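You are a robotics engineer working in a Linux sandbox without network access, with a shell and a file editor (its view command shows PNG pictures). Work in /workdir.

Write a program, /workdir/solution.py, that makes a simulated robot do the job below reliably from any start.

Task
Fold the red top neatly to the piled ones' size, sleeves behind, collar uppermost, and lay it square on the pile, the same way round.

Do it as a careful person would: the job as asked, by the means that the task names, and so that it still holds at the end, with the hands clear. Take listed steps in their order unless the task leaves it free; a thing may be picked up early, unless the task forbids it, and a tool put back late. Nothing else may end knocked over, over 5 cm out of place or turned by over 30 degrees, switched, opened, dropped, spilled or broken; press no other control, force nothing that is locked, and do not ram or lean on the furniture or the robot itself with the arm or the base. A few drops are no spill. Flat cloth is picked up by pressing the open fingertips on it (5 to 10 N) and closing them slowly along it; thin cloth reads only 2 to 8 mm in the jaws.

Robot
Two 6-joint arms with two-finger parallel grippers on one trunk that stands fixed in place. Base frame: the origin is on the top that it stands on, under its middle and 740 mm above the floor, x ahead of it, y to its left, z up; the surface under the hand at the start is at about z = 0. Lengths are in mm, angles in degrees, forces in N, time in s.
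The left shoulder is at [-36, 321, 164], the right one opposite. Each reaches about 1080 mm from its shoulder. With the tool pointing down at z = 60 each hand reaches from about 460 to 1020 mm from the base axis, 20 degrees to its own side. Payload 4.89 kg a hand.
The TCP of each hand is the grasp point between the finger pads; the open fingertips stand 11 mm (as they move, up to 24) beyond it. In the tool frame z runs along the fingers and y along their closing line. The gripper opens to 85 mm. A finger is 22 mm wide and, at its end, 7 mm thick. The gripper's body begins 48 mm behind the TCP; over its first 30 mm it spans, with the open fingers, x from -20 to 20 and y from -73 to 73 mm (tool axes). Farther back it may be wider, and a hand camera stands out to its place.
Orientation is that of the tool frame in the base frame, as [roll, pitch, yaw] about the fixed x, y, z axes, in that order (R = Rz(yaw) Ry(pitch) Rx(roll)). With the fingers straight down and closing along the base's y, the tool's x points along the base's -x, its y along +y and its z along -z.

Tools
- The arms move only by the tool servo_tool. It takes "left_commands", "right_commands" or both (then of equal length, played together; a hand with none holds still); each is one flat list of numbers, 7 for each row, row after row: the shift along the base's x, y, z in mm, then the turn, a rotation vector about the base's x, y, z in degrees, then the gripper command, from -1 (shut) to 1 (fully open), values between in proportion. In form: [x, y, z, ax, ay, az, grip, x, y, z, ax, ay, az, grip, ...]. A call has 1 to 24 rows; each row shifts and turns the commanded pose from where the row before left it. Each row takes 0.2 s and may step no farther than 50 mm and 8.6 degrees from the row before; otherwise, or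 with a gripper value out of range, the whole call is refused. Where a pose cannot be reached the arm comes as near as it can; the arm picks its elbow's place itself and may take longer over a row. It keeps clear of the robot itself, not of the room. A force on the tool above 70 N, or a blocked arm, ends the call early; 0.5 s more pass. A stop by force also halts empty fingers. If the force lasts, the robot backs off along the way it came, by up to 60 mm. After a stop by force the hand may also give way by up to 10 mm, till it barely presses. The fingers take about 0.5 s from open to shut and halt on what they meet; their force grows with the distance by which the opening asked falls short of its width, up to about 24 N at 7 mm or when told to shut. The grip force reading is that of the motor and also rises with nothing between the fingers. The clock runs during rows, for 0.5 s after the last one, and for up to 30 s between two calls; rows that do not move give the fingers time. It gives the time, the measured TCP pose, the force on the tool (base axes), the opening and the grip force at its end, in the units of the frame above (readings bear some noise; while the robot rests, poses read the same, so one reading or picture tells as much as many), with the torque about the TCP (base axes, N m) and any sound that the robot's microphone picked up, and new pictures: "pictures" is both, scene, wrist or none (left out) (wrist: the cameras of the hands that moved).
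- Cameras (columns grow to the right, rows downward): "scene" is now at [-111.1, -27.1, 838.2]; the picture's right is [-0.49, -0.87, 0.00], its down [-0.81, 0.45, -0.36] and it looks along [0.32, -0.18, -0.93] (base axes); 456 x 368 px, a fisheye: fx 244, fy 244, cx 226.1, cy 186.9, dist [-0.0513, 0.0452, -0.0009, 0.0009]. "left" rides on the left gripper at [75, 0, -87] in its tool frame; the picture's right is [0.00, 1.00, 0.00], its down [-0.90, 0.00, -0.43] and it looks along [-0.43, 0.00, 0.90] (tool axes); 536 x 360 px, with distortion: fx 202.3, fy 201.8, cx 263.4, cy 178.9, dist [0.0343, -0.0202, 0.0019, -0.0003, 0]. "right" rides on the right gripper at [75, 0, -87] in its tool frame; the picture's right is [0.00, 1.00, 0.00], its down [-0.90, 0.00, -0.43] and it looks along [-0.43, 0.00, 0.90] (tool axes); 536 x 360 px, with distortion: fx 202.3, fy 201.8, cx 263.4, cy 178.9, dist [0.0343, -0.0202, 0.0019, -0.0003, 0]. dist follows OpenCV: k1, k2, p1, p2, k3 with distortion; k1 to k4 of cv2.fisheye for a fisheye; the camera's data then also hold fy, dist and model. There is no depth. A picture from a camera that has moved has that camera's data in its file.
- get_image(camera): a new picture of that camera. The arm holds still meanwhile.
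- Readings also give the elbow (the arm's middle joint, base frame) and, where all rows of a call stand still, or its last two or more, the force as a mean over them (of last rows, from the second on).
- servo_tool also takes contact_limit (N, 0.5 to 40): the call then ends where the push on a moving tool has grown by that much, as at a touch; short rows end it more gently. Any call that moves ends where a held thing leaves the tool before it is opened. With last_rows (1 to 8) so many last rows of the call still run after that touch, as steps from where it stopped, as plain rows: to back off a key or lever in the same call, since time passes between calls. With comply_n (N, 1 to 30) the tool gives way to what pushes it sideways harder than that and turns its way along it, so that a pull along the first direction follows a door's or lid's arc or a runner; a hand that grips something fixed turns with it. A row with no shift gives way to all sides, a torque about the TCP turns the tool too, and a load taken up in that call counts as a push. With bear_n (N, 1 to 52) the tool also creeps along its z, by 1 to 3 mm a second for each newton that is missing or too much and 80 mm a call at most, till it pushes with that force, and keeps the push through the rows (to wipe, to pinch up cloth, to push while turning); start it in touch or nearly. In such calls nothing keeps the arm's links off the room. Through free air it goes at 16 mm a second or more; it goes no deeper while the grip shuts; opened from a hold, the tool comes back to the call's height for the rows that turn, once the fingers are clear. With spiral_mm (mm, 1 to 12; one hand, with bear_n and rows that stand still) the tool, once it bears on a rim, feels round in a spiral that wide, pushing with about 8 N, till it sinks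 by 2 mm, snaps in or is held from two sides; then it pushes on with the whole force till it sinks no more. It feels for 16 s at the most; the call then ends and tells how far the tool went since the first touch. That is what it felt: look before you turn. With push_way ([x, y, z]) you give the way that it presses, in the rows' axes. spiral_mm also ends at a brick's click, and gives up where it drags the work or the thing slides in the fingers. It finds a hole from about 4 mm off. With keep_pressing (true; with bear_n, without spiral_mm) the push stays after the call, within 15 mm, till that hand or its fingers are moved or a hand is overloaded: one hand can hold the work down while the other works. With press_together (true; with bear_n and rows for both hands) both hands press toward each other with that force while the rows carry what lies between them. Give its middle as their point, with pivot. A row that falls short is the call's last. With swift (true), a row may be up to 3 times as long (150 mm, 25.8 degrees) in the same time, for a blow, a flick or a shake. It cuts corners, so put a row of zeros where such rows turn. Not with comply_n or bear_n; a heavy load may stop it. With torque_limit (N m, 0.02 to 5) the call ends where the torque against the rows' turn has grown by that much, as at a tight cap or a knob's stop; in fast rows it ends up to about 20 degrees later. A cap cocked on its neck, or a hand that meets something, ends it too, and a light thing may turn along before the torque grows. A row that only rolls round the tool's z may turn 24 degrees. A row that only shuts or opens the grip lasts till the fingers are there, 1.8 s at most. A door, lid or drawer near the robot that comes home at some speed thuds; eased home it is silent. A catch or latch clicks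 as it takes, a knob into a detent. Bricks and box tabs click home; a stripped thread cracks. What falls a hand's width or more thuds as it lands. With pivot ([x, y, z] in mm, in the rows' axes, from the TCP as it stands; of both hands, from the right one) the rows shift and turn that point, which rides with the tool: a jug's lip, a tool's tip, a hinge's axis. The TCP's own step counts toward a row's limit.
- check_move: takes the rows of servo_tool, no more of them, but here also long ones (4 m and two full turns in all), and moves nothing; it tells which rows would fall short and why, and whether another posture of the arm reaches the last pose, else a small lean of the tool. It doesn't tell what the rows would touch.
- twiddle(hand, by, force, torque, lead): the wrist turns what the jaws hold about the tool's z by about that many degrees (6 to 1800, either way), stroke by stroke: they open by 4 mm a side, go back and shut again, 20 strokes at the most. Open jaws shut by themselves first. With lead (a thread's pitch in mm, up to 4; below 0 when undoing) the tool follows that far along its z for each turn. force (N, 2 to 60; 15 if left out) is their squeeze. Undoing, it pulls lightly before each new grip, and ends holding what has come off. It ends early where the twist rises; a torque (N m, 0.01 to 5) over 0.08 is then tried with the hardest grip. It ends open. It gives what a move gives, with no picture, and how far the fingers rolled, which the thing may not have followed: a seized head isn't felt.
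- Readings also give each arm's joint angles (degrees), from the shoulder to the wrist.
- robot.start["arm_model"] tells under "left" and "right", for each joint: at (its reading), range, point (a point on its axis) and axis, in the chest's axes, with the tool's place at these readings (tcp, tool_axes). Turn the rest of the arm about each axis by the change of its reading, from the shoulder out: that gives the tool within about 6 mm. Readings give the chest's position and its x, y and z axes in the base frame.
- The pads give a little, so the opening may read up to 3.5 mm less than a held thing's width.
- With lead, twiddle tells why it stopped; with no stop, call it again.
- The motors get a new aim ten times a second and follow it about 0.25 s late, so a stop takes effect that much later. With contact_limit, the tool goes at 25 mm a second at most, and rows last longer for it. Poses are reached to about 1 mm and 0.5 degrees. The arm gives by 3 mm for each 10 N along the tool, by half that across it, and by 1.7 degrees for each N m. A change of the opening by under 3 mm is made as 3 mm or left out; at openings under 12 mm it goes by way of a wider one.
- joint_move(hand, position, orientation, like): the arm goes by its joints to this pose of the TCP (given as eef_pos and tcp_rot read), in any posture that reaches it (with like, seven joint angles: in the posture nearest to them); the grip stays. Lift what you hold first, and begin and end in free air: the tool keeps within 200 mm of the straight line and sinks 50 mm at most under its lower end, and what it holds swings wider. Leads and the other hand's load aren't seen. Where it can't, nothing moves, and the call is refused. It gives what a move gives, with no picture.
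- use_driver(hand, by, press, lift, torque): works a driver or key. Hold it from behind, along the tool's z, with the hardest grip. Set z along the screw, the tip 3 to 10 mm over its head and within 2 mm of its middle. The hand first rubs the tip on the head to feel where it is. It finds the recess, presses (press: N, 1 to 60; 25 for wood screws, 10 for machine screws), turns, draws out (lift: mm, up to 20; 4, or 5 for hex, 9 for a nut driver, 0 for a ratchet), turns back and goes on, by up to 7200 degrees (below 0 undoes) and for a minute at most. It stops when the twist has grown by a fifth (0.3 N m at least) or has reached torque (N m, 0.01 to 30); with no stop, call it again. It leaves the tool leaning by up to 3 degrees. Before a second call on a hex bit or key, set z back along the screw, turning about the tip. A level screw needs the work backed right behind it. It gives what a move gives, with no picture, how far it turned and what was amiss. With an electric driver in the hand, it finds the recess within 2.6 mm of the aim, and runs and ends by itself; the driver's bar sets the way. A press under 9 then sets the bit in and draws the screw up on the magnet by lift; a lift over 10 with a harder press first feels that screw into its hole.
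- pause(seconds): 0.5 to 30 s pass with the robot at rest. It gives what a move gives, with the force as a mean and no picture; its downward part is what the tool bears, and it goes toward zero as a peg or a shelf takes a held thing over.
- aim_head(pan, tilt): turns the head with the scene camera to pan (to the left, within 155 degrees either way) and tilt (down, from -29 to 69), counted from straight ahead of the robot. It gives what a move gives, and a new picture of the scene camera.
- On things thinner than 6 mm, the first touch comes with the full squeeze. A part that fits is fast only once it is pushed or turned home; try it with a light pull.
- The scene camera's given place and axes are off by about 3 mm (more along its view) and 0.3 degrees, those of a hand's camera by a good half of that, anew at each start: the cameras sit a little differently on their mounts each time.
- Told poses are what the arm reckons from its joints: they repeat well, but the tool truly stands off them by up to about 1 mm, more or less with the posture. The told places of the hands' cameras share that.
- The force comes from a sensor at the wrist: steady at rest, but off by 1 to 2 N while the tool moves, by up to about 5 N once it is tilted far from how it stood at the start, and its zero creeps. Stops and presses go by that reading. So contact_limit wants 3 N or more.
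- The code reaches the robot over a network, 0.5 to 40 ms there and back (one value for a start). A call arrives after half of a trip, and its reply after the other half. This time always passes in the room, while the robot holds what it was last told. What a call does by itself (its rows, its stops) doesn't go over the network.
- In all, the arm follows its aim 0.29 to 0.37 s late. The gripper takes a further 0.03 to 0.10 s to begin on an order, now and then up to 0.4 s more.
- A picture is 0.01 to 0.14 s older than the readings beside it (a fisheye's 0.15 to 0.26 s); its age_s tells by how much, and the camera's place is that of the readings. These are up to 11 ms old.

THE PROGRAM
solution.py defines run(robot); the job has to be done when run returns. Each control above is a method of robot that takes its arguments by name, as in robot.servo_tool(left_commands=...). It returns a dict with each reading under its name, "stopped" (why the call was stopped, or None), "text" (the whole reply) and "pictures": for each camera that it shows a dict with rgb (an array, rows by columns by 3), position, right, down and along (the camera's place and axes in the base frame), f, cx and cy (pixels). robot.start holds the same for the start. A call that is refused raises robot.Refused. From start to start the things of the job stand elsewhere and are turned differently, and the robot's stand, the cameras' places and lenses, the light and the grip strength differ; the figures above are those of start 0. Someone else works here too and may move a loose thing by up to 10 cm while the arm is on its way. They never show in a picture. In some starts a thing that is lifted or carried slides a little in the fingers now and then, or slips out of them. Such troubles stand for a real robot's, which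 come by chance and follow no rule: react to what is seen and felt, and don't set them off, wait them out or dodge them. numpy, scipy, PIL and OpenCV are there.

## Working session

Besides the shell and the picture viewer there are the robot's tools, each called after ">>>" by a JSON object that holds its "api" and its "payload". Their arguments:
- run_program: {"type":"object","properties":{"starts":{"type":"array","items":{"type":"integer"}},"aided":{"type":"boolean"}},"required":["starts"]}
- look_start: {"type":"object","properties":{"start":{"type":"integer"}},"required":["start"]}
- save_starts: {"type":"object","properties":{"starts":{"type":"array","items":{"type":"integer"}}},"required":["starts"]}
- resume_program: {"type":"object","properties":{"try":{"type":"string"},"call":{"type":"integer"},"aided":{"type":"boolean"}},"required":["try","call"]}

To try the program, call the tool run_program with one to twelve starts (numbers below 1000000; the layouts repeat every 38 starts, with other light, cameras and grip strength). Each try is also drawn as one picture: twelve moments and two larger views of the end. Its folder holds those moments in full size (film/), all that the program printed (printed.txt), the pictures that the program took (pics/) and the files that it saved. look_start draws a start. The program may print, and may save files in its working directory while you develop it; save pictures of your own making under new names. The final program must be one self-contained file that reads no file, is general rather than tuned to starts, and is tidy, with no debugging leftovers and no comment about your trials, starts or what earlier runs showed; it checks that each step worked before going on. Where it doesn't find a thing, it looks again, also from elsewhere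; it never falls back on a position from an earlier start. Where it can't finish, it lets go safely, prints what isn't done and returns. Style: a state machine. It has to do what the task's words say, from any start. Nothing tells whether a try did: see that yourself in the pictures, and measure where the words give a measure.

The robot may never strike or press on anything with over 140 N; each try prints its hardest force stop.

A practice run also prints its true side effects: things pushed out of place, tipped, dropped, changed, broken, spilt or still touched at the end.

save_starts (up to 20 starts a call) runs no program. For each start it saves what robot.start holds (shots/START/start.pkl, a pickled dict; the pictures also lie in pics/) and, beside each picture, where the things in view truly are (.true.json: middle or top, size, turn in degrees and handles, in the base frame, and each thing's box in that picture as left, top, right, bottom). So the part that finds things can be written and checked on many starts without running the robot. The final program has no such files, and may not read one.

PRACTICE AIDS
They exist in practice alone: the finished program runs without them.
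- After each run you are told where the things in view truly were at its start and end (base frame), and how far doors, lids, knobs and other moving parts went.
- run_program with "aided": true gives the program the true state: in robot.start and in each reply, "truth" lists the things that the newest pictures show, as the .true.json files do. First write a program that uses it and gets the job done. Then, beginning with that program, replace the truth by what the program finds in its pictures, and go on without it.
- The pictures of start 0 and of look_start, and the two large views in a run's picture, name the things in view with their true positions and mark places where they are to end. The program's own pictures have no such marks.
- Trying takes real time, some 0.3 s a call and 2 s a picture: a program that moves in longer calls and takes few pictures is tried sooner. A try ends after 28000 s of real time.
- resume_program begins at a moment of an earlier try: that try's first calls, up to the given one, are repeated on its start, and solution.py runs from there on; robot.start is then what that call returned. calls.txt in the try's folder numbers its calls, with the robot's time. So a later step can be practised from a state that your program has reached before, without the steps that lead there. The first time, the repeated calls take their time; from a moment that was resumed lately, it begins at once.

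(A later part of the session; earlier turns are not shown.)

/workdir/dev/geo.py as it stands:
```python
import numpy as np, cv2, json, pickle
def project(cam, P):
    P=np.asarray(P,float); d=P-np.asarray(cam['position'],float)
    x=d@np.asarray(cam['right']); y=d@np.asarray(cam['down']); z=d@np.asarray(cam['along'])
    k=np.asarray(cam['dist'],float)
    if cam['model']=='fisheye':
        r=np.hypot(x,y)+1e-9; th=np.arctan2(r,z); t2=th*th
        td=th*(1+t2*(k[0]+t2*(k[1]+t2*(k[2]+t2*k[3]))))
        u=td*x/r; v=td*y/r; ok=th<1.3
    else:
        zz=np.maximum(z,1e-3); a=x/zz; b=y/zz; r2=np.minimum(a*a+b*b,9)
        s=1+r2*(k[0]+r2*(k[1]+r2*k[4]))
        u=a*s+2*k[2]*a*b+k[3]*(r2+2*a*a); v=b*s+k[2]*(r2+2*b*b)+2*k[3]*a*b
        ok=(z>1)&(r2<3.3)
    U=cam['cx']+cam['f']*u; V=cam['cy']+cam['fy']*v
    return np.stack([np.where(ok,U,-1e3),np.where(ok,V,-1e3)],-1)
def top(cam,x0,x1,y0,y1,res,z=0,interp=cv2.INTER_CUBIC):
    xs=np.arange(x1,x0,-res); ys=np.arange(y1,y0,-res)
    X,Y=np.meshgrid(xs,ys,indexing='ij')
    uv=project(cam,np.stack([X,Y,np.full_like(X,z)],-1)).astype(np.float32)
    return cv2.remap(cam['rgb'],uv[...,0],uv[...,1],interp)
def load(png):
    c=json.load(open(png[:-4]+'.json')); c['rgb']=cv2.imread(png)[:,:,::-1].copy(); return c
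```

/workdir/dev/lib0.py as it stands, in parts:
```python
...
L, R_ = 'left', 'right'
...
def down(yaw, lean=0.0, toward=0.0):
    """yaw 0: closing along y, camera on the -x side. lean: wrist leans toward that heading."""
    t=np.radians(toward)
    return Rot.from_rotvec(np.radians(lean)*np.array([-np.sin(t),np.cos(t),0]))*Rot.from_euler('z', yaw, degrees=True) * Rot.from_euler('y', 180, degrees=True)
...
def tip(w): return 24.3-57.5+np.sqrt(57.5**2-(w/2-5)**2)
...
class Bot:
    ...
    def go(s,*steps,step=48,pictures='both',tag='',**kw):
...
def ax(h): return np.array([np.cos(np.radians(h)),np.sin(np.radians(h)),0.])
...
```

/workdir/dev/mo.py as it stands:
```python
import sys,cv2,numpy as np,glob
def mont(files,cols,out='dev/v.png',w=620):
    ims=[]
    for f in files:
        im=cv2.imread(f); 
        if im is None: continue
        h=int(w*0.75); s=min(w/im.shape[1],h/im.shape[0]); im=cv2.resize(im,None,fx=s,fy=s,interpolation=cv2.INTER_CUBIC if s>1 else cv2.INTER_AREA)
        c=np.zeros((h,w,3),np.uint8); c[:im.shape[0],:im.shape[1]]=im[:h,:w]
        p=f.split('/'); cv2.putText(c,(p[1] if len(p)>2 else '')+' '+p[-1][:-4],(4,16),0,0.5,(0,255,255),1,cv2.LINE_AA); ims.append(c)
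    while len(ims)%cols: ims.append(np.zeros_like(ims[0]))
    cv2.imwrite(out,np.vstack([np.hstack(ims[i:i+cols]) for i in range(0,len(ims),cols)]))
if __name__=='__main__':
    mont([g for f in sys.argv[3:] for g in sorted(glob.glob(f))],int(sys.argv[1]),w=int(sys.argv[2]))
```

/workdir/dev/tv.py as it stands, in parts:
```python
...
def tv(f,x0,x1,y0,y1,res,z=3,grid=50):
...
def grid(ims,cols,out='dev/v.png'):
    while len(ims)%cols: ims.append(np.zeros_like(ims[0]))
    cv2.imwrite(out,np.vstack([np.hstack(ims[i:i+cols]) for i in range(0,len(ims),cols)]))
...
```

View /workdir/dev/v.png

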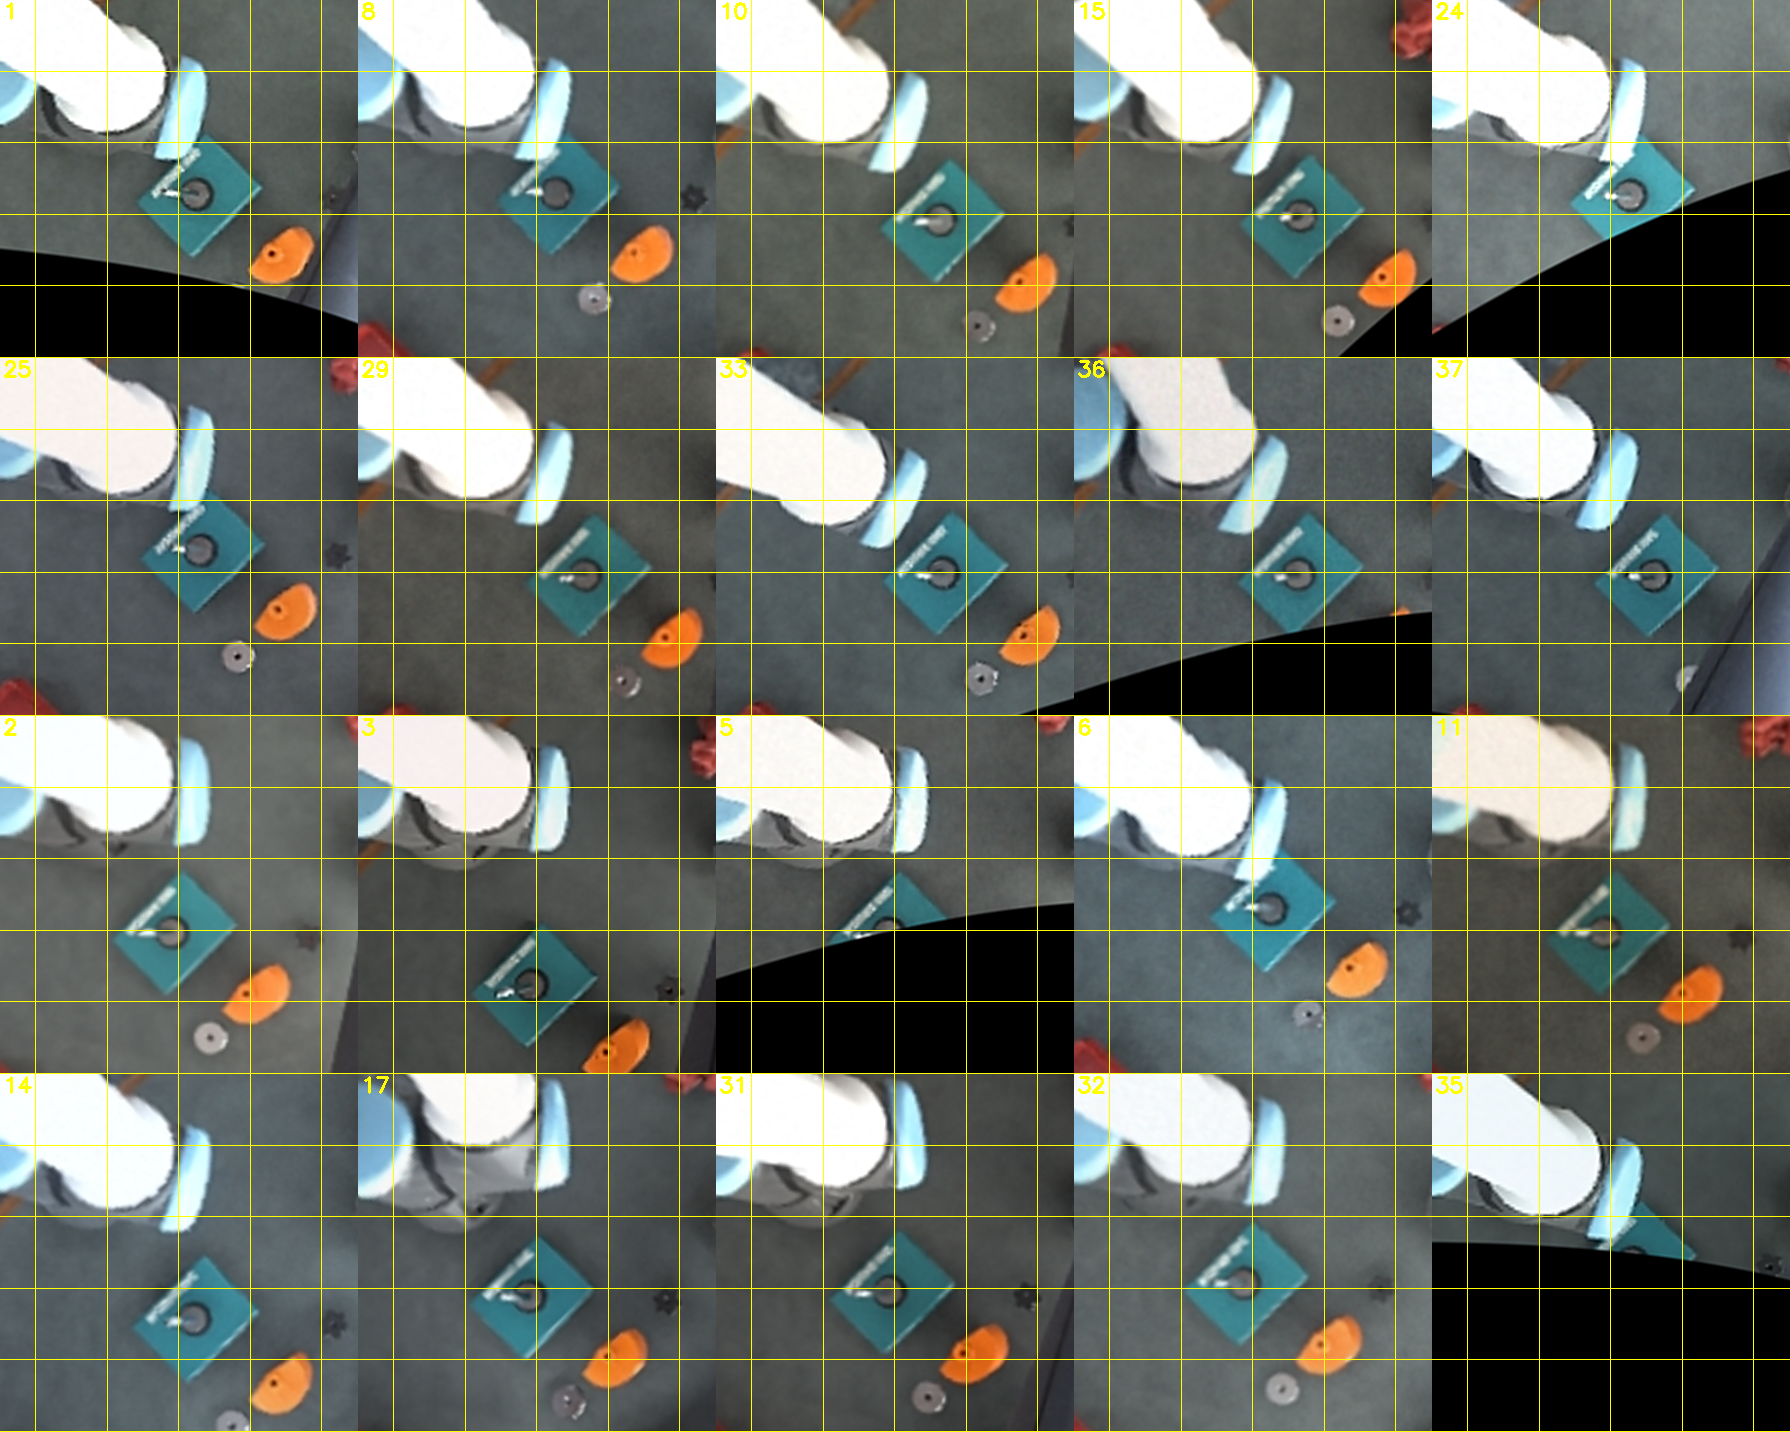

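```bash
cd /workdir; tail -3 runs/007_start21/calls.txt | cut -c1-200; python3 - <<'E'
import sys; sys.path.insert(0,'dev')
from tv import *
grid([tv('runs/007_start21/pics/043_right.png',300.,800.,-250.,200.,.6,z=12),tv('runs/007_start21/pics/043_scene.png',300.,800.,-250.,200.,.6,z=12)],2)
E
```

```text
32 90.0 s servo_tool
33 93.5 s servo_tool
34 96.8 s servo_tool
```

View /workdir/dev/v.png

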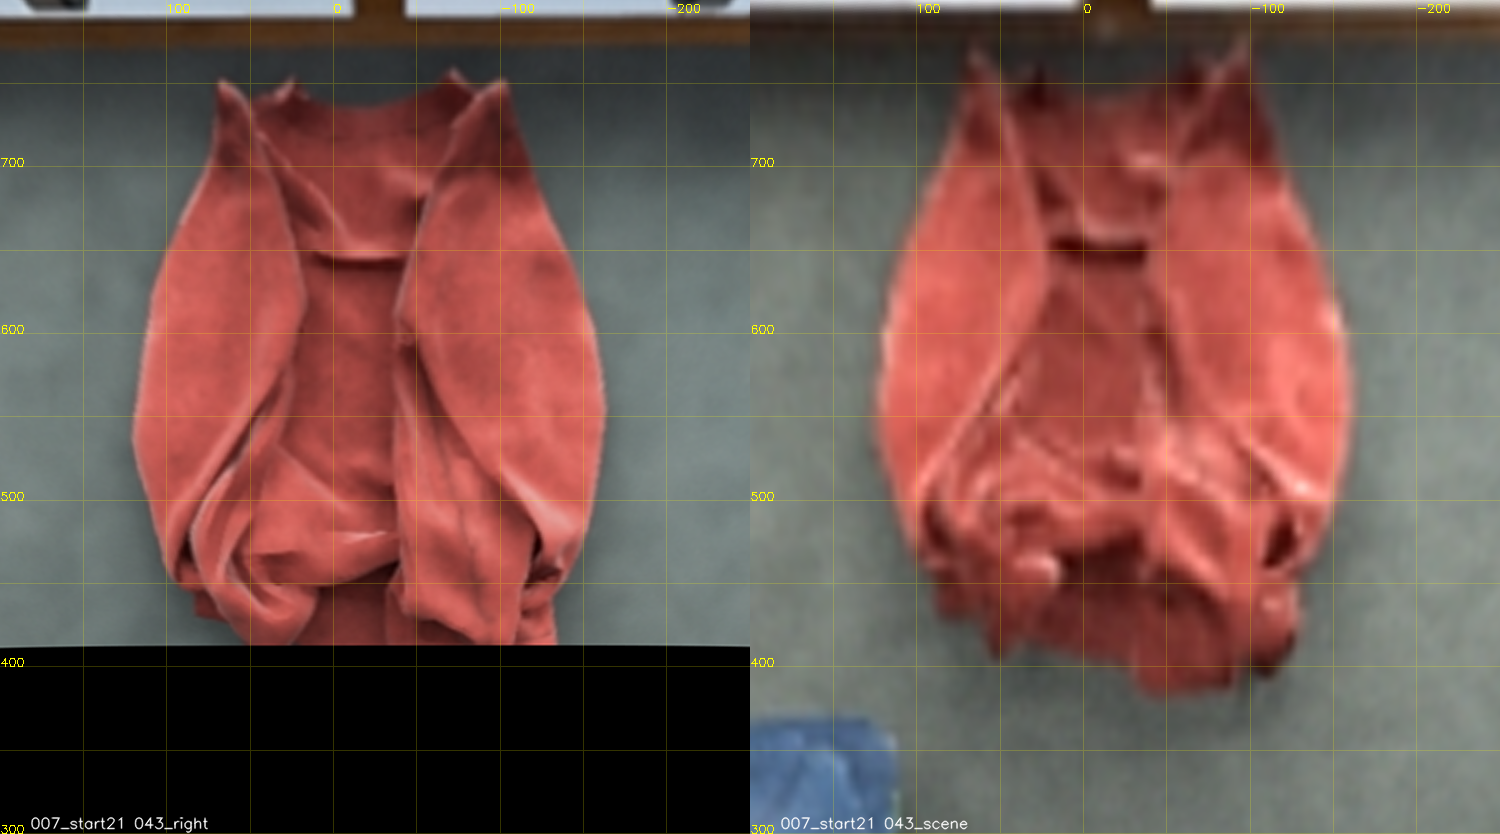

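```bash
cd /workdir; cat > dev/e4.py <<'E'
def run(robot):
    b=Bot(robot); n=ax(90); c=np.array([0,-40,0.])
    def H(x,z,half,tw,pit=0):
        P=Rot.from_rotvec(np.radians(pit)*ax(90))
        return dict(left=(c+[x,0,0]+n*half+Z*z,P*down(-90+tw,25,90),None),right=(c+[x,0,0]-n*half+Z*z,P*down(90-tw,25,-90),None))
    b.go(H(450,500,97,175),{**H(260,470,97,175),'step':30},dict(n=3),tag='back',pictures='scene')
    b.go({**H(275,425,97,175),'step':25},{**H(400,375,97,175),'step':35},{**H(735,36,97,175,10),'step':40},tag='land',pictures='scene')
    b.go(dict(left=(b.p[L]+Z*.5,None,22),right=(b.p[R_]+Z*.5,None,22),n=1),{h:(b.p[h]+[0,0,90],None,22) for h in (L,R_)},tag='let go',pictures=None)
    b.go(dict(left=((500,400,350),down(0),85),right=((560,-40,340),down(0),85)),tag='look')
E
cat dev/lib0.py dev/e4.py > solution.py
```

```text
(no output)
```

>>> {"api": "resume_program", "payload": {"try": "runs/007_start21", "call": 31, "aided": true}}

```text
start 21: the program ran to its end; ended at 96 s after 4 calls; force stops 0; side effects: none; picture: runs/009_start21/film.png
truly, at the start (base frame, mm): red thermal top middle [193.0, -160.0, 27.0], its own corners (two of the hem, then the upper outer ends) [[141.0, -79.0, 2.0], [282.0, -260.0, 4.0], [205.0, -211.0, 1.0], [177.0, -153.0, 1.0]], the middle of its top edge [283.0, -164.0, 2.0], 16% lying open; dust guard middle [412.0, -560.0, 46.0], turned -90.0 degrees; star knob middle [400.0, -460.0, 12.0], turned -90.0 degrees; clamp disc middle [400.0, -660.0, 6.0], turned -90.0 degrees; brush stand middle [260.0, -590.0, 66.0], turned -90.0 degrees; leaflet middle [688.0, -750.0, 133.0], turned -90.0 degrees; folded blue thermal top middle [251.0, 195.0, 39.0], turned -82.0 degrees
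truly, at the end (base frame, mm): red thermal top middle [532.0, -41.0, 8.0], its own corners (two of the hem, then the upper outer ends) [[355.0, -147.0, 5.0], [360.0, 49.0, 7.0], [691.0, 73.0, 15.0], [682.0, -131.0, 14.0]], the middle of its top edge [730.0, -46.0, 2.0], 56% lying open; folded blue thermal top middle [251.0, 195.0, 39.0], turned -82.0 degrees
```

```bash
cd /workdir; ls runs/009_start21/pics | tail -4; tail -1 runs/009_start21/calls.txt; python3 - <<'E'
import sys,glob; sys.path.insert(0,'dev')
from tv import *
grid([tv(sorted(glob.glob('runs/009_start21/pics/*_right.png'))[-1],280.,800.,-250.,200.,.6,z=10),tv(sorted(glob.glob('runs/009_start21/pics/*_scene.png'))[-1],280.,800.,-250.,200.,.6,z=10)],2)
E
```

```text
049_right.json
049_right.png
049_scene.json
049_scene.png
35 96.0 s servo_tool
```

View /workdir/dev/v.png

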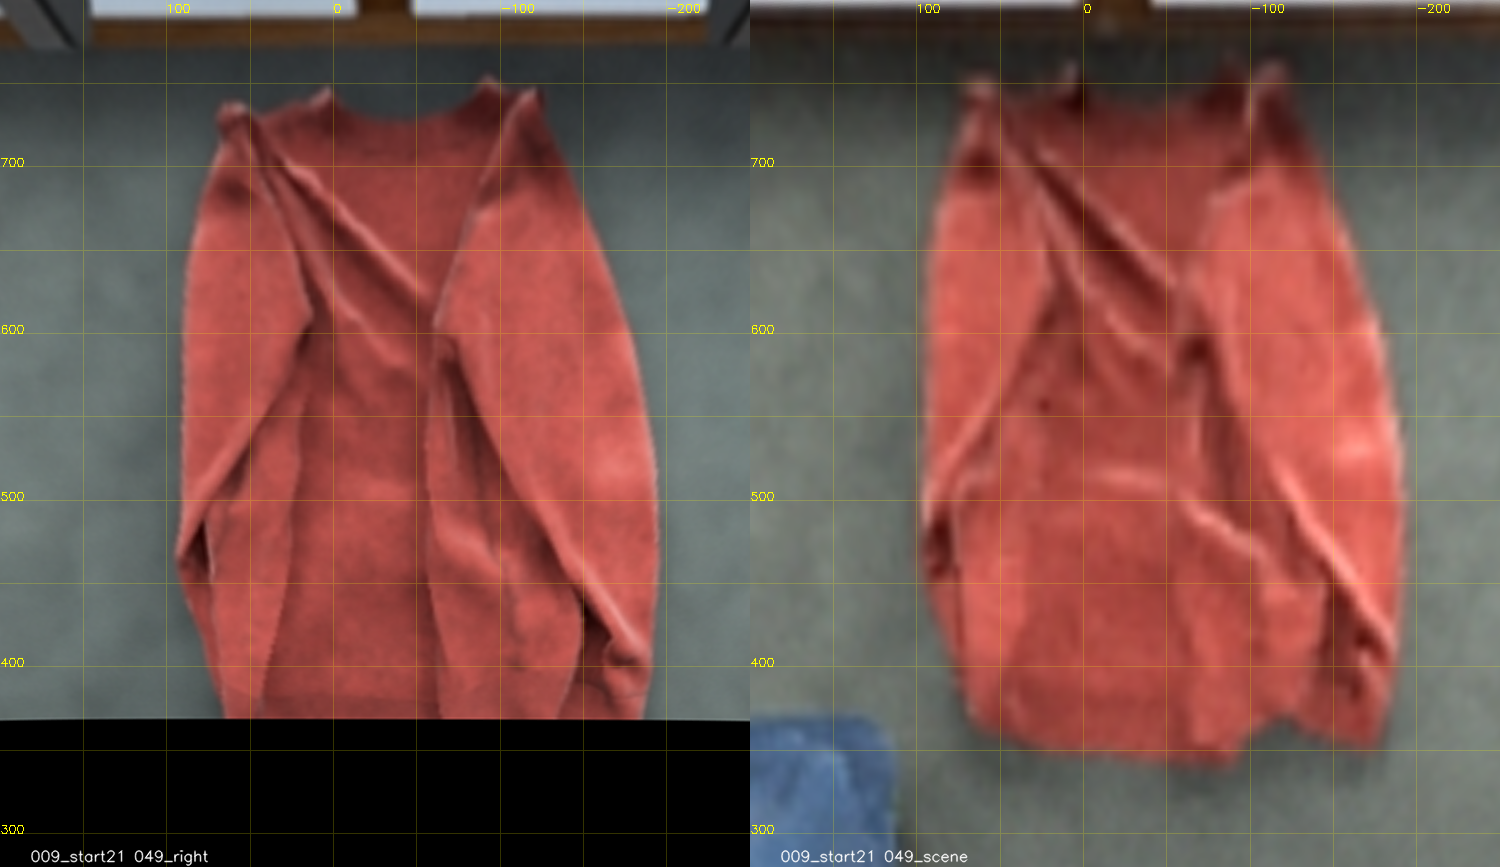

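```bash
cd /workdir; cat >> dev/lib0.py <<'E'
def tcp(xy,R,w,dz):
    z=R.apply([0,0,1]); x=R.apply([1,0,0]); y=R.apply([0,1,0])
    return np.array([xy[0],xy[1],dz+11*abs(x[2])+(w/2+3)*abs(y[2])])-z*tip(w)
def qpinch(b,g,w=45,dz=0.5,above=60,pictures=None):
    b.go({h:(tcp(*g[h],w,above),g[h][1],w) for h in g},{h:(tcp(*g[h],w,10),None,w) for h in g},{h:(tcp(*g[h],w,dz),None,w) for h in g},dict(n=1),
         {h:(tcp(*g[h],0,dz),None,0) for h in g},tag='pinch',pictures=pictures)
E
cat > dev/e5.py <<'E'
def run(robot):
    b=Bot(robot)
    for h,x,y0,y1,w,s in ((R_,520,-186,15,40,1),(L,530,85,-85,30,-1)):
        qpinch(b,{h:((x,y0),down(0))},w)
        arc=[]
        for a in (35,70,110,145,170):
            t=(1-np.cos(np.radians(a)))/2; R=down(0,25*t,90*s)
            arc.append({h:(tcp((x,y0+(y1-y0)*t),R,0,12*t+75*np.sin(np.radians(a))),R,0),'step':35})
        b.go(*arc,tag='turn')
        b.go({h:(b.p[h]+[0,3*s,0],None,25)},{h:(b.p[h]+[0,25*s,70],None,25)},tag='let go',pictures=None)
        if h==R_: b.go({h:((520,-40,300),down(0),85)},tag='look'); b.go({h:((500,-350,300),down(0),85)},pictures=None)
    b.go(dict(left=((500,400,350),down(0),85),right=((520,-40,320),down(0),85)),tag='look')
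E
cat dev/lib0.py dev/e5.py > solution.py
```

```text
(no output)
```

>>> {"api": "resume_program", "payload": {"try": "runs/009_start21", "call": 35, "aided": true}}

```text
start 21: the program ran to its end; ended at 118 s after 9 calls; force stops 0; side effects: none; picture: runs/010_start21/film.png
truly, at the start (base frame, mm): red thermal top middle [193.0, -160.0, 27.0], its own corners (two of the hem, then the upper outer ends) [[141.0, -79.0, 2.0], [282.0, -260.0, 4.0], [205.0, -211.0, 1.0], [177.0, -153.0, 1.0]], the middle of its top edge [283.0, -164.0, 2.0], 16% lying open; dust guard middle [412.0, -560.0, 46.0], turned -90.0 degrees; star knob middle [400.0, -460.0, 12.0], turned -90.0 degrees; clamp disc middle [400.0, -660.0, 6.0], turned -90.0 degrees; brush stand middle [260.0, -590.0, 66.0], turned -90.0 degrees; leaflet middle [688.0, -750.0, 133.0], turned -90.0 degrees; folded blue thermal top middle [251.0, 195.0, 39.0], turned -82.0 degrees
truly, at the end (base frame, mm): red thermal top middle [538.0, -42.0, 14.0], its own corners (two of the hem, then the upper outer ends) [[466.0, -133.0, 11.0], [390.0, 26.0, 17.0], [655.0, 14.0, 25.0], [675.0, -49.0, 5.0]], the middle of its top edge [730.0, -46.0, 3.0], 36% lying open; folded blue thermal top middle [251.0, 195.0, 39.0], turned -82.0 degrees
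```

```bash
cd /workdir; cut -c1-260 runs/010_start21/log.txt | grep -v '^   *T'; ls runs/010_start21/pics/*.png; tail -1 runs/010_start21/calls.txt
```

```text
#1 pinch real 10 t=99.2 ([499.4, 400.4, 350.7], [-0.3, -0.1, -1.0], 85.3, 'j1', -15.1) ([520.6, -186.1, 26.6], [-0.4, 0.7, 5.1], 2.9, 'j1', 11.8) ['hardest press of base, trunk or arm so far: 46 N']
#2 turn real 33 t=101.9 ([499.4, 400.5, 350.7], [-0.2, 0.0, -1.1], 85.3, 'j1', -15.1) ([519.8, 23.1, 48.6], [-0.3, -2.0, 0.5], 2.9, 'j1', 38.9) ['hardest press of base, trunk or arm so far: 46 N']
#3 let go real 43 t=103.2 ([499.4, 400.4, 350.7], [-0.1, 0.0, -1.0], 85.3, 'j1', -15.1) ([519.7, 48.0, 118.2], [0.0, -1.7, 0.2], 24.8, 'j1', 40.5) ['hardest press of base, trunk or arm so far: 46 N']
#4 look real 47 t=104.9 ([499.5, 400.2, 350.7], [-0.1, -0.1, -1.3], 85.3, 'j1', -15.1) ([520.0, -40.0, 300.6], [0.1, -0.3, -0.4], 85.3, 'j1', 26.6) ['hardest press of base, trunk or arm so far: 46 N']
#5  real 49 t=107.0 ([499.4, 400.3, 350.7], [-0.1, -0.2, -1.2], 85.3, 'j1', -15.1) ([499.9, -349.4, 301.1], [0.5, 0.2, 0.4], 85.3, 'j1', -8.4) ['hardest press of base, trunk or arm so far: 46 N']
#6 pinch real 65 t=110.8 ([530.7, 85.0, 28.8], [-0.4, -1.7, 10.1], 3.2, 'j1', 21.9) ([499.9, -349.8, 300.9], [0.3, 0.2, 0.3], 85.3, 'j1', -8.4) ['hardest press of base, trunk or arm so far: 46 N']
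#7 turn real 93 t=113.3 ([530.3, -93.2, 48.4], [0.6, 1.1, -1.3], 3.2, 'j1', 42.7) ([499.9, -349.9, 300.9], [0.3, 0.3, 0.2], 85.3, 'j1', -8.4) ['hardest press of base, trunk or arm so far: 46 N']
#8 let go real 102 t=114.6 ([530.1, -118.3, 118.4], [0.5, 0.7, -1.6], 25.2, 'j1', 44.0) ([499.9, -349.8, 300.8], [0.6, 0.2, 0.6], 85.3, 'j1', -8.4) ['hardest press of base, trunk or arm so far: 46 N']
#9 look real 109 t=117.7 ([499.6, 400.0, 350.5], [0.1, -0.3, -0.9], 85.3, 'j1', -15.2) ([520.2, -40.7, 320.5], [-0.4, -0.3, 0.8], 85.3, 'j1', 26.6) ['hardest press of base, trunk or arm so far: 46 N']
runs/010_start21/pics/051_left.png
runs/010_start21/pics/051_right.png
runs/010_start21/pics/051_scene.png
runs/010_start21/pics/053_right.png
runs/010_start21/pics/053_scene.png
runs/010_start21/pics/055_right.png
runs/010_start21/pics/055_scene.png
runs/010_start21/pics/059_left.png
runs/010_start21/pics/059_scene.png
runs/010_start21/pics/061_left.png
runs/010_start21/pics/061_right.png
runs/010_start21/pics/061_scene.png
44 117.7 s servo_tool
```

```bash
cd /workdir; python3 - <<'E'
import sys,glob; sys.path.insert(0,'dev')
from tv import *
d='runs/010_start21/pics/'
grid([tv(d+f+'.png',280.,800.,-250.,200.,.7,z=10) for f in ('055_right','061_right','061_scene')],3)
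E
```

```text
(no output)
```

View /workdir/dev/v.png

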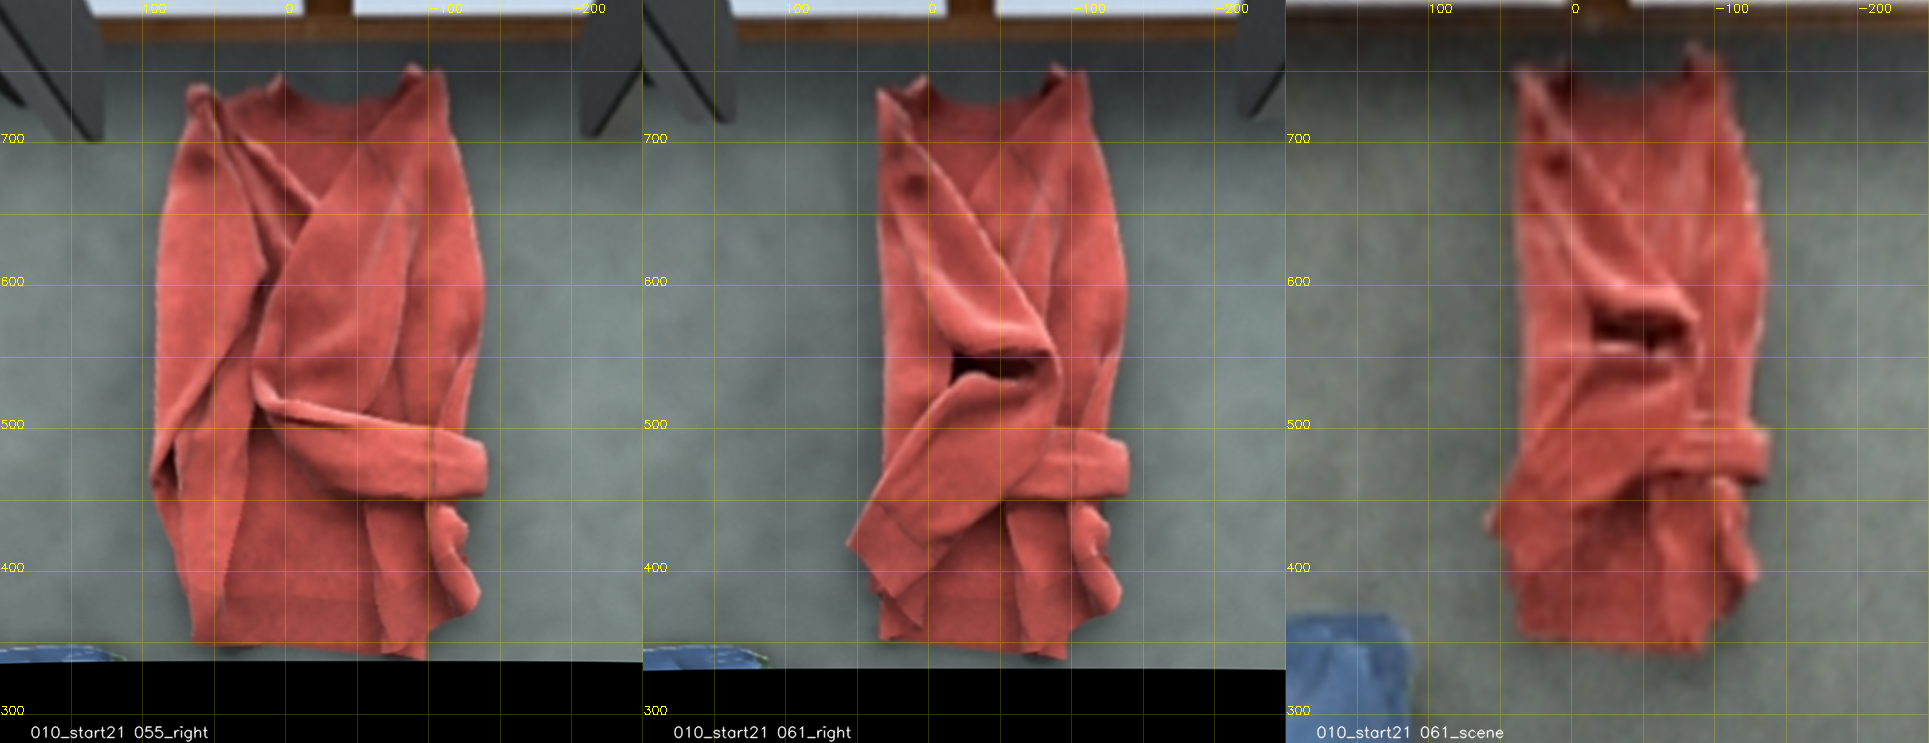

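```bash
cd /workdir; cat > dev/e6.py <<'E'
def run(robot):
    b=Bot(robot)
    def RR(pit):
        P=Rot.from_rotvec(np.radians(pit)*ax(90)); return {L:P*down(-90,25,90),R_:P*down(90,25,-90)}
    Y={L:22,R_:-103}; X={L:718,R_:730}
    b.go(dict(left=((600,130,200),RR(0)[L],45),right=((600,-180,200),RR(0)[R_],45)),pictures=None)
    qpinch(b,{h:((X[h],Y[h]),RR(0)[h]) for h in Y},45,dz=1.5)
    Y={L:26,R_:-107}
    arc=[]
    for t,z,p in ((.08,50,0),(.3,130,-5),(.55,155,-15),(.85,85,-28),(1,28,-35)):
        arc.append({h:(tcp((X[h]-t*372,Y[h]),RR(p)[h],0,z),RR(p)[h],0) for h in Y}|{'step':35})
    b.go(*arc,tag='half')
    b.go({h:(b.p[h]+[-2,0,0],None,25) for h in Y},{h:(b.p[h]+[-40,0,50],None,25) for h in Y},tag='let go',pictures=None)
    b.go(dict(left=((400,300,300),RR(0)[L],85),right=((440,-45,260),down(0),85)),tag='look')
    b.go(dict(left=((330,130,150),RR(-10)[L],60),right=((330,-180,150),RR(-10)[R_],60)),pictures=None)
    Y={L:18,R_:-100}
    qpinch(b,{h:((366,Y[h]),RR(-10)[h]) for h in Y},64,dz=0.5)
    def H(x,z,p): return {h:(tcp((x,Y[h]-20),RR(p)[h],0,z),RR(p)[h],0) for h in Y}|{'step':35}
    b.go(H(420,120,-10),H(470,260,0),dict(n=1),tag='lift')
    b.go(H(440,200,0),H(380,165,-10),H(215,12,-35),tag='lay')
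    b.go({h:(b.p[h]+[-2,0,0],None,40) for h in Y},{h:(b.p[h]+[-30,0,60],None,40) for h in Y},tag='let go',pictures=None)
    b.go(dict(left=((400,300,300),RR(0)[L],85),right=((310,-60,260),down(0),85)),tag='look')
E
cat dev/lib0.py dev/e6.py > solution.py
```

```text
(no output)
```

>>> {"api": "resume_program", "payload": {"try": "runs/010_start21", "call": 44, "aided": true}}

```text
start 21: the program ran to its end; ended at 150 s after 11 calls; force stops 0; side effects: none; picture: runs/011_start21/film.png
truly, at the start (base frame, mm): red thermal top middle [193.0, -160.0, 27.0], its own corners (two of the hem, then the upper outer ends) [[141.0, -79.0, 2.0], [282.0, -260.0, 4.0], [205.0, -211.0, 1.0], [177.0, -153.0, 1.0]], the middle of its top edge [283.0, -164.0, 2.0], 16% lying open; dust guard middle [412.0, -560.0, 46.0], turned -90.0 degrees; star knob middle [400.0, -460.0, 12.0], turned -90.0 degrees; clamp disc middle [400.0, -660.0, 6.0], turned -90.0 degrees; brush stand middle [260.0, -590.0, 66.0], turned -90.0 degrees; leaflet middle [688.0, -750.0, 133.0], turned -90.0 degrees; folded blue thermal top middle [251.0, 195.0, 39.0], turned -82.0 degrees
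truly, at the end (base frame, mm): red thermal top middle [395.0, -57.0, 15.0], its own corners (two of the hem, then the upper outer ends) [[429.0, -134.0, 12.0], [430.0, 25.0, 9.0], [285.0, -1.0, 10.0], [285.0, -72.0, 11.0]], the middle of its top edge [251.0, -82.0, 7.0], 28% lying open; folded blue thermal top middle [251.0, 195.0, 39.0], turned -82.0 degrees; folded green thermal top middle [233.0, 209.0, 13.0], turned -85.0 degrees
```

```bash
cd /workdir; cut -c1-300 runs/011_start21/log.txt | grep -v '^   *T' | sed 's/hardest press of base, trunk or arm so far//'; ls runs/011_start21/pics/*.png; tail -1 runs/011_start21/calls.txt
```

```text
#1  real 3 t=120.9 ([601.0, 129.6, 200.0], [-0.7, -0.8, 0.0], 45.7, 'j1', 5.6) ([600.4, -179.8, 200.8], [0.6, 1.4, 1.1], 44.6, 'j1', 0.4) [': 46 N']
#2 pinch real 15 t=124.2 ([719.2, 32.0, 29.0], [-0.9, -1.0, 2.7], 4.3, 'j1', 12.7) ([730.6, -112.4, 30.3], [-0.8, 1.4, 4.1], 4.0, 'j1', 6.0) [': 46 N']
#3 half real 71 t=128.2 ([334.8, 36.0, 50.9], [1.0, -1.4, 0.6], 4.3, 'j1', 37.3) ([350.4, -116.4, 56.2], [-0.4, 1.5, 3.4], 4.0, 'j1', 19.5) ["right hand out of reach, approached as far as the arm can: row 16 (row 16: the arm would meet the robot's body; short by 6.0 mm and 0.0 degrees)", 'hardest pr
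#4 let go real 82 t=129.3 ([313.8, 36.3, 75.2], [0.3, 0.3, 0.0], 25.2, 'j1', 39.9) ([349.4, -116.5, 56.1], [0.0, 0.9, 3.4], 24.8, 'j1', 19.6) ["right hand out of reach, approached as far as the arm can: row 2 (row 2: the arm would meet the robot's body; short by 31.0 mm and 0.0 degrees)", 'hardest p
   SHORT right [ 305.48118842 -117.17757589  101.40751986] [349.4, -116.5, 56.1]
   SHORT left [293.48118842  36.17757589 101.40751986] [313.8, 36.3, 75.2]
#5 look real 99 t=132.6 ([399.1, 300.1, 300.8], [-1.2, -1.0, -0.7], 85.3, 'j1', -20.4) ([440.2, -45.2, 259.5], [-0.2, -0.3, 0.1], 85.0, 'j1', 30.1) [': 46 N']
#6  real 103 t=136.4 ([329.6, 129.7, 151.0], [-0.5, -0.3, 0.2], 59.8, 'j1', 12.2) ([329.8, -179.1, 149.3], [0.4, 0.9, 1.8], 60.1, 'j1', 1.0) [': 46 N']
#7 pinch real 134 t=139.8 ([362.5, 27.5, 30.5], [-0.5, -0.1, 5.8], 7.9, 'j1', 27.4) ([363.3, -109.2, 30.0], [-0.3, 0.0, 10.5], 5.8, 'j1', 14.6) [': 46 N']
#8 lift real 174 t=142.4 ([470.1, 7.6, 287.3], [-0.7, -0.6, -1.8], 7.6, 'j1', 22.0) ([470.0, -129.6, 285.9], [0.4, 1.1, 0.6], 5.0, 'j1', 7.3) [': 46 N']
#9 lay real 219 t=145.0 ([277.4, 7.6, 103.7], [0.4, -0.9, -0.5], 7.2, 'j1', 44.0) ([291.3, -129.7, 114.2], [0.1, 1.1, 2.2], 5.0, 'j1', 17.8) ["right hand out of reach, approached as far as the arm can: row 9 (row 9: the arm would meet the robot's body; short by 18.0 mm and 2.0 degrees)", 'hardest pr
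   SHORT right [ 202.48118842 -130.17757589   35.40751986] [291.3, -129.7, 114.2]
   SHORT left [202.48118842   8.17757589  35.40751986] [277.4, 7.6, 103.7]
#10 let go real 241 t=146.4 ([247.3, 7.9, 163.1], [0.0, -0.3, -0.2], 40.3, 'j1', 48.1) ([260.0, -129.8, 174.2], [0.0, 0.8, 1.8], 40.3, 'j1', 21.0) [': 46 N']
#11 look real 249 t=149.5 ([399.2, 301.0, 300.2], [-0.1, -0.4, -0.6], 85.3, 'j1', -20.3) ([310.1, -60.0, 260.3], [0.1, -0.5, 0.0], 85.3, 'j1', 37.4) [': 46 N']
runs/011_start21/pics/064_left.png
runs/011_start21/pics/064_right.png
runs/011_start21/pics/064_scene.png
runs/011_start21/pics/068_left.png
runs/011_start21/pics/068_right.png
runs/011_start21/pics/068_scene.png
runs/011_start21/pics/070_left.png
runs/011_start21/pics/070_right.png
runs/011_start21/pics/070_scene.png
runs/011_start21/pics/074_left.png
runs/011_start21/pics/074_right.png
runs/011_start21/pics/074_scene.png
runs/011_start21/pics/075_left.png
runs/011_start21/pics/075_right.png
runs/011_start21/pics/075_scene.png
runs/011_start21/pics/077_left.png
runs/011_start21/pics/077_right.png
runs/011_start21/pics/077_scene.png
55 149.5 s servo_tool
```

```bash
cd /workdir; python3 - <<'E'
import sys,glob; sys.path.insert(0,'dev')
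from tv import *
d='runs/011_start21/pics/'
a=tv(d+'068_right.png',200.,620.,-250.,150.,.7,z=18); b=tv(d+'077_right.png',200.,620.,-250.,150.,.7,z=18)
c=cv2.imread(d+'074_scene.png')[20:260,100:330]; c=cv2.resize(c,(a.shape[1],a.shape[0]),interpolation=cv2.INTER_CUBIC)
grid([a,c,b],3)
E
```

```text
(no output)
```

View /workdir/dev/v.png

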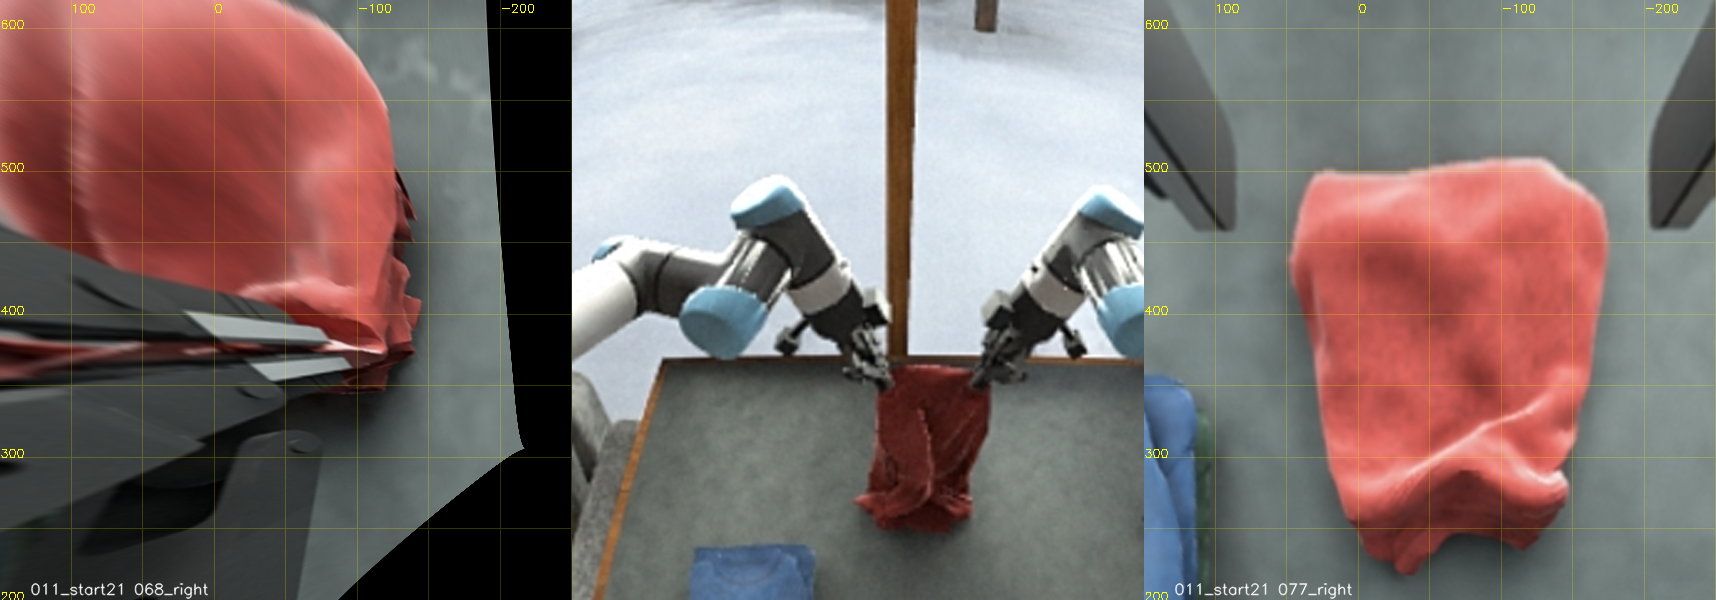

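```bash
cd /workdir; python3 - <<'E'
import sys,glob; sys.path.insert(0,'dev')
from tv import *
d='runs/011_start21/pics/'
a=tv(d+'070_right.png',250.,620.,-220.,120.,.55,z=18)
c=cv2.imread(d+'070_left.png'); c=cv2.resize(c,(1000,a.shape[0]),interpolation=cv2.INTER_CUBIC)
cv2.imwrite('dev/v.png',np.hstack([a,c]))
E
```

```text
(no output)
```

View /workdir/dev/v.png

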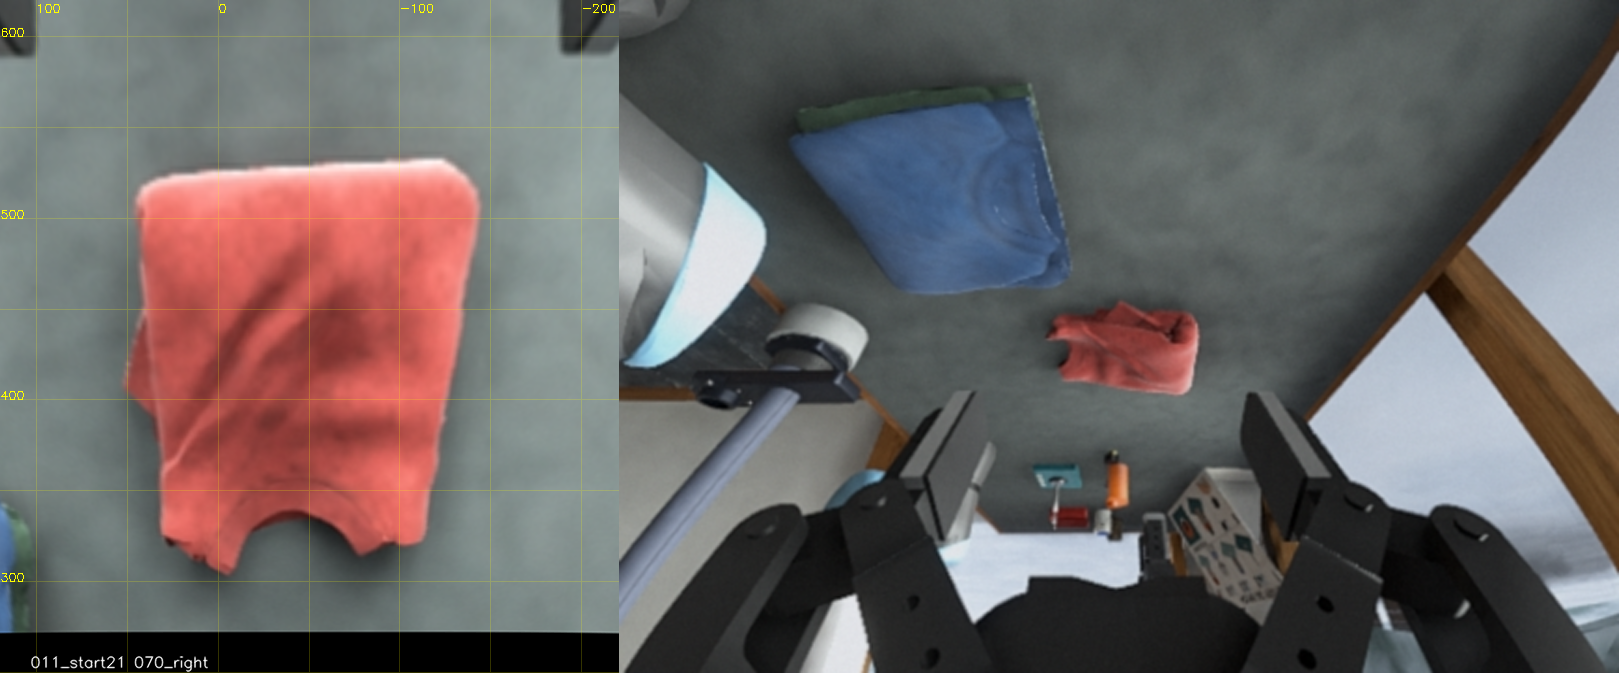

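```bash
cd /workdir; ls runs/006_start11/pics | head -20 | tr '\n' ' '; python3 dev/mo.py 3 620 runs/006_start11/pics/001_scene.png runs/006_start11/pics/002_left.png runs/006_start11/pics/000_left.png runs/006_start11/film/03*.png runs/006_start11/film/06*.png shots/4/pics/000_scene.png
```

```text
000_left.json 000_left.png 000_right.json 000_right.png 000_scene.json 000_scene.png 001_scene.json 001_scene.png 002_left.json 002_left.png 002_right.json 002_right.png 002_scene.json 002_scene.png 003_right.json 003_right.png 003_scene.json 003_scene.png 004_right.json 004_right.png 
```

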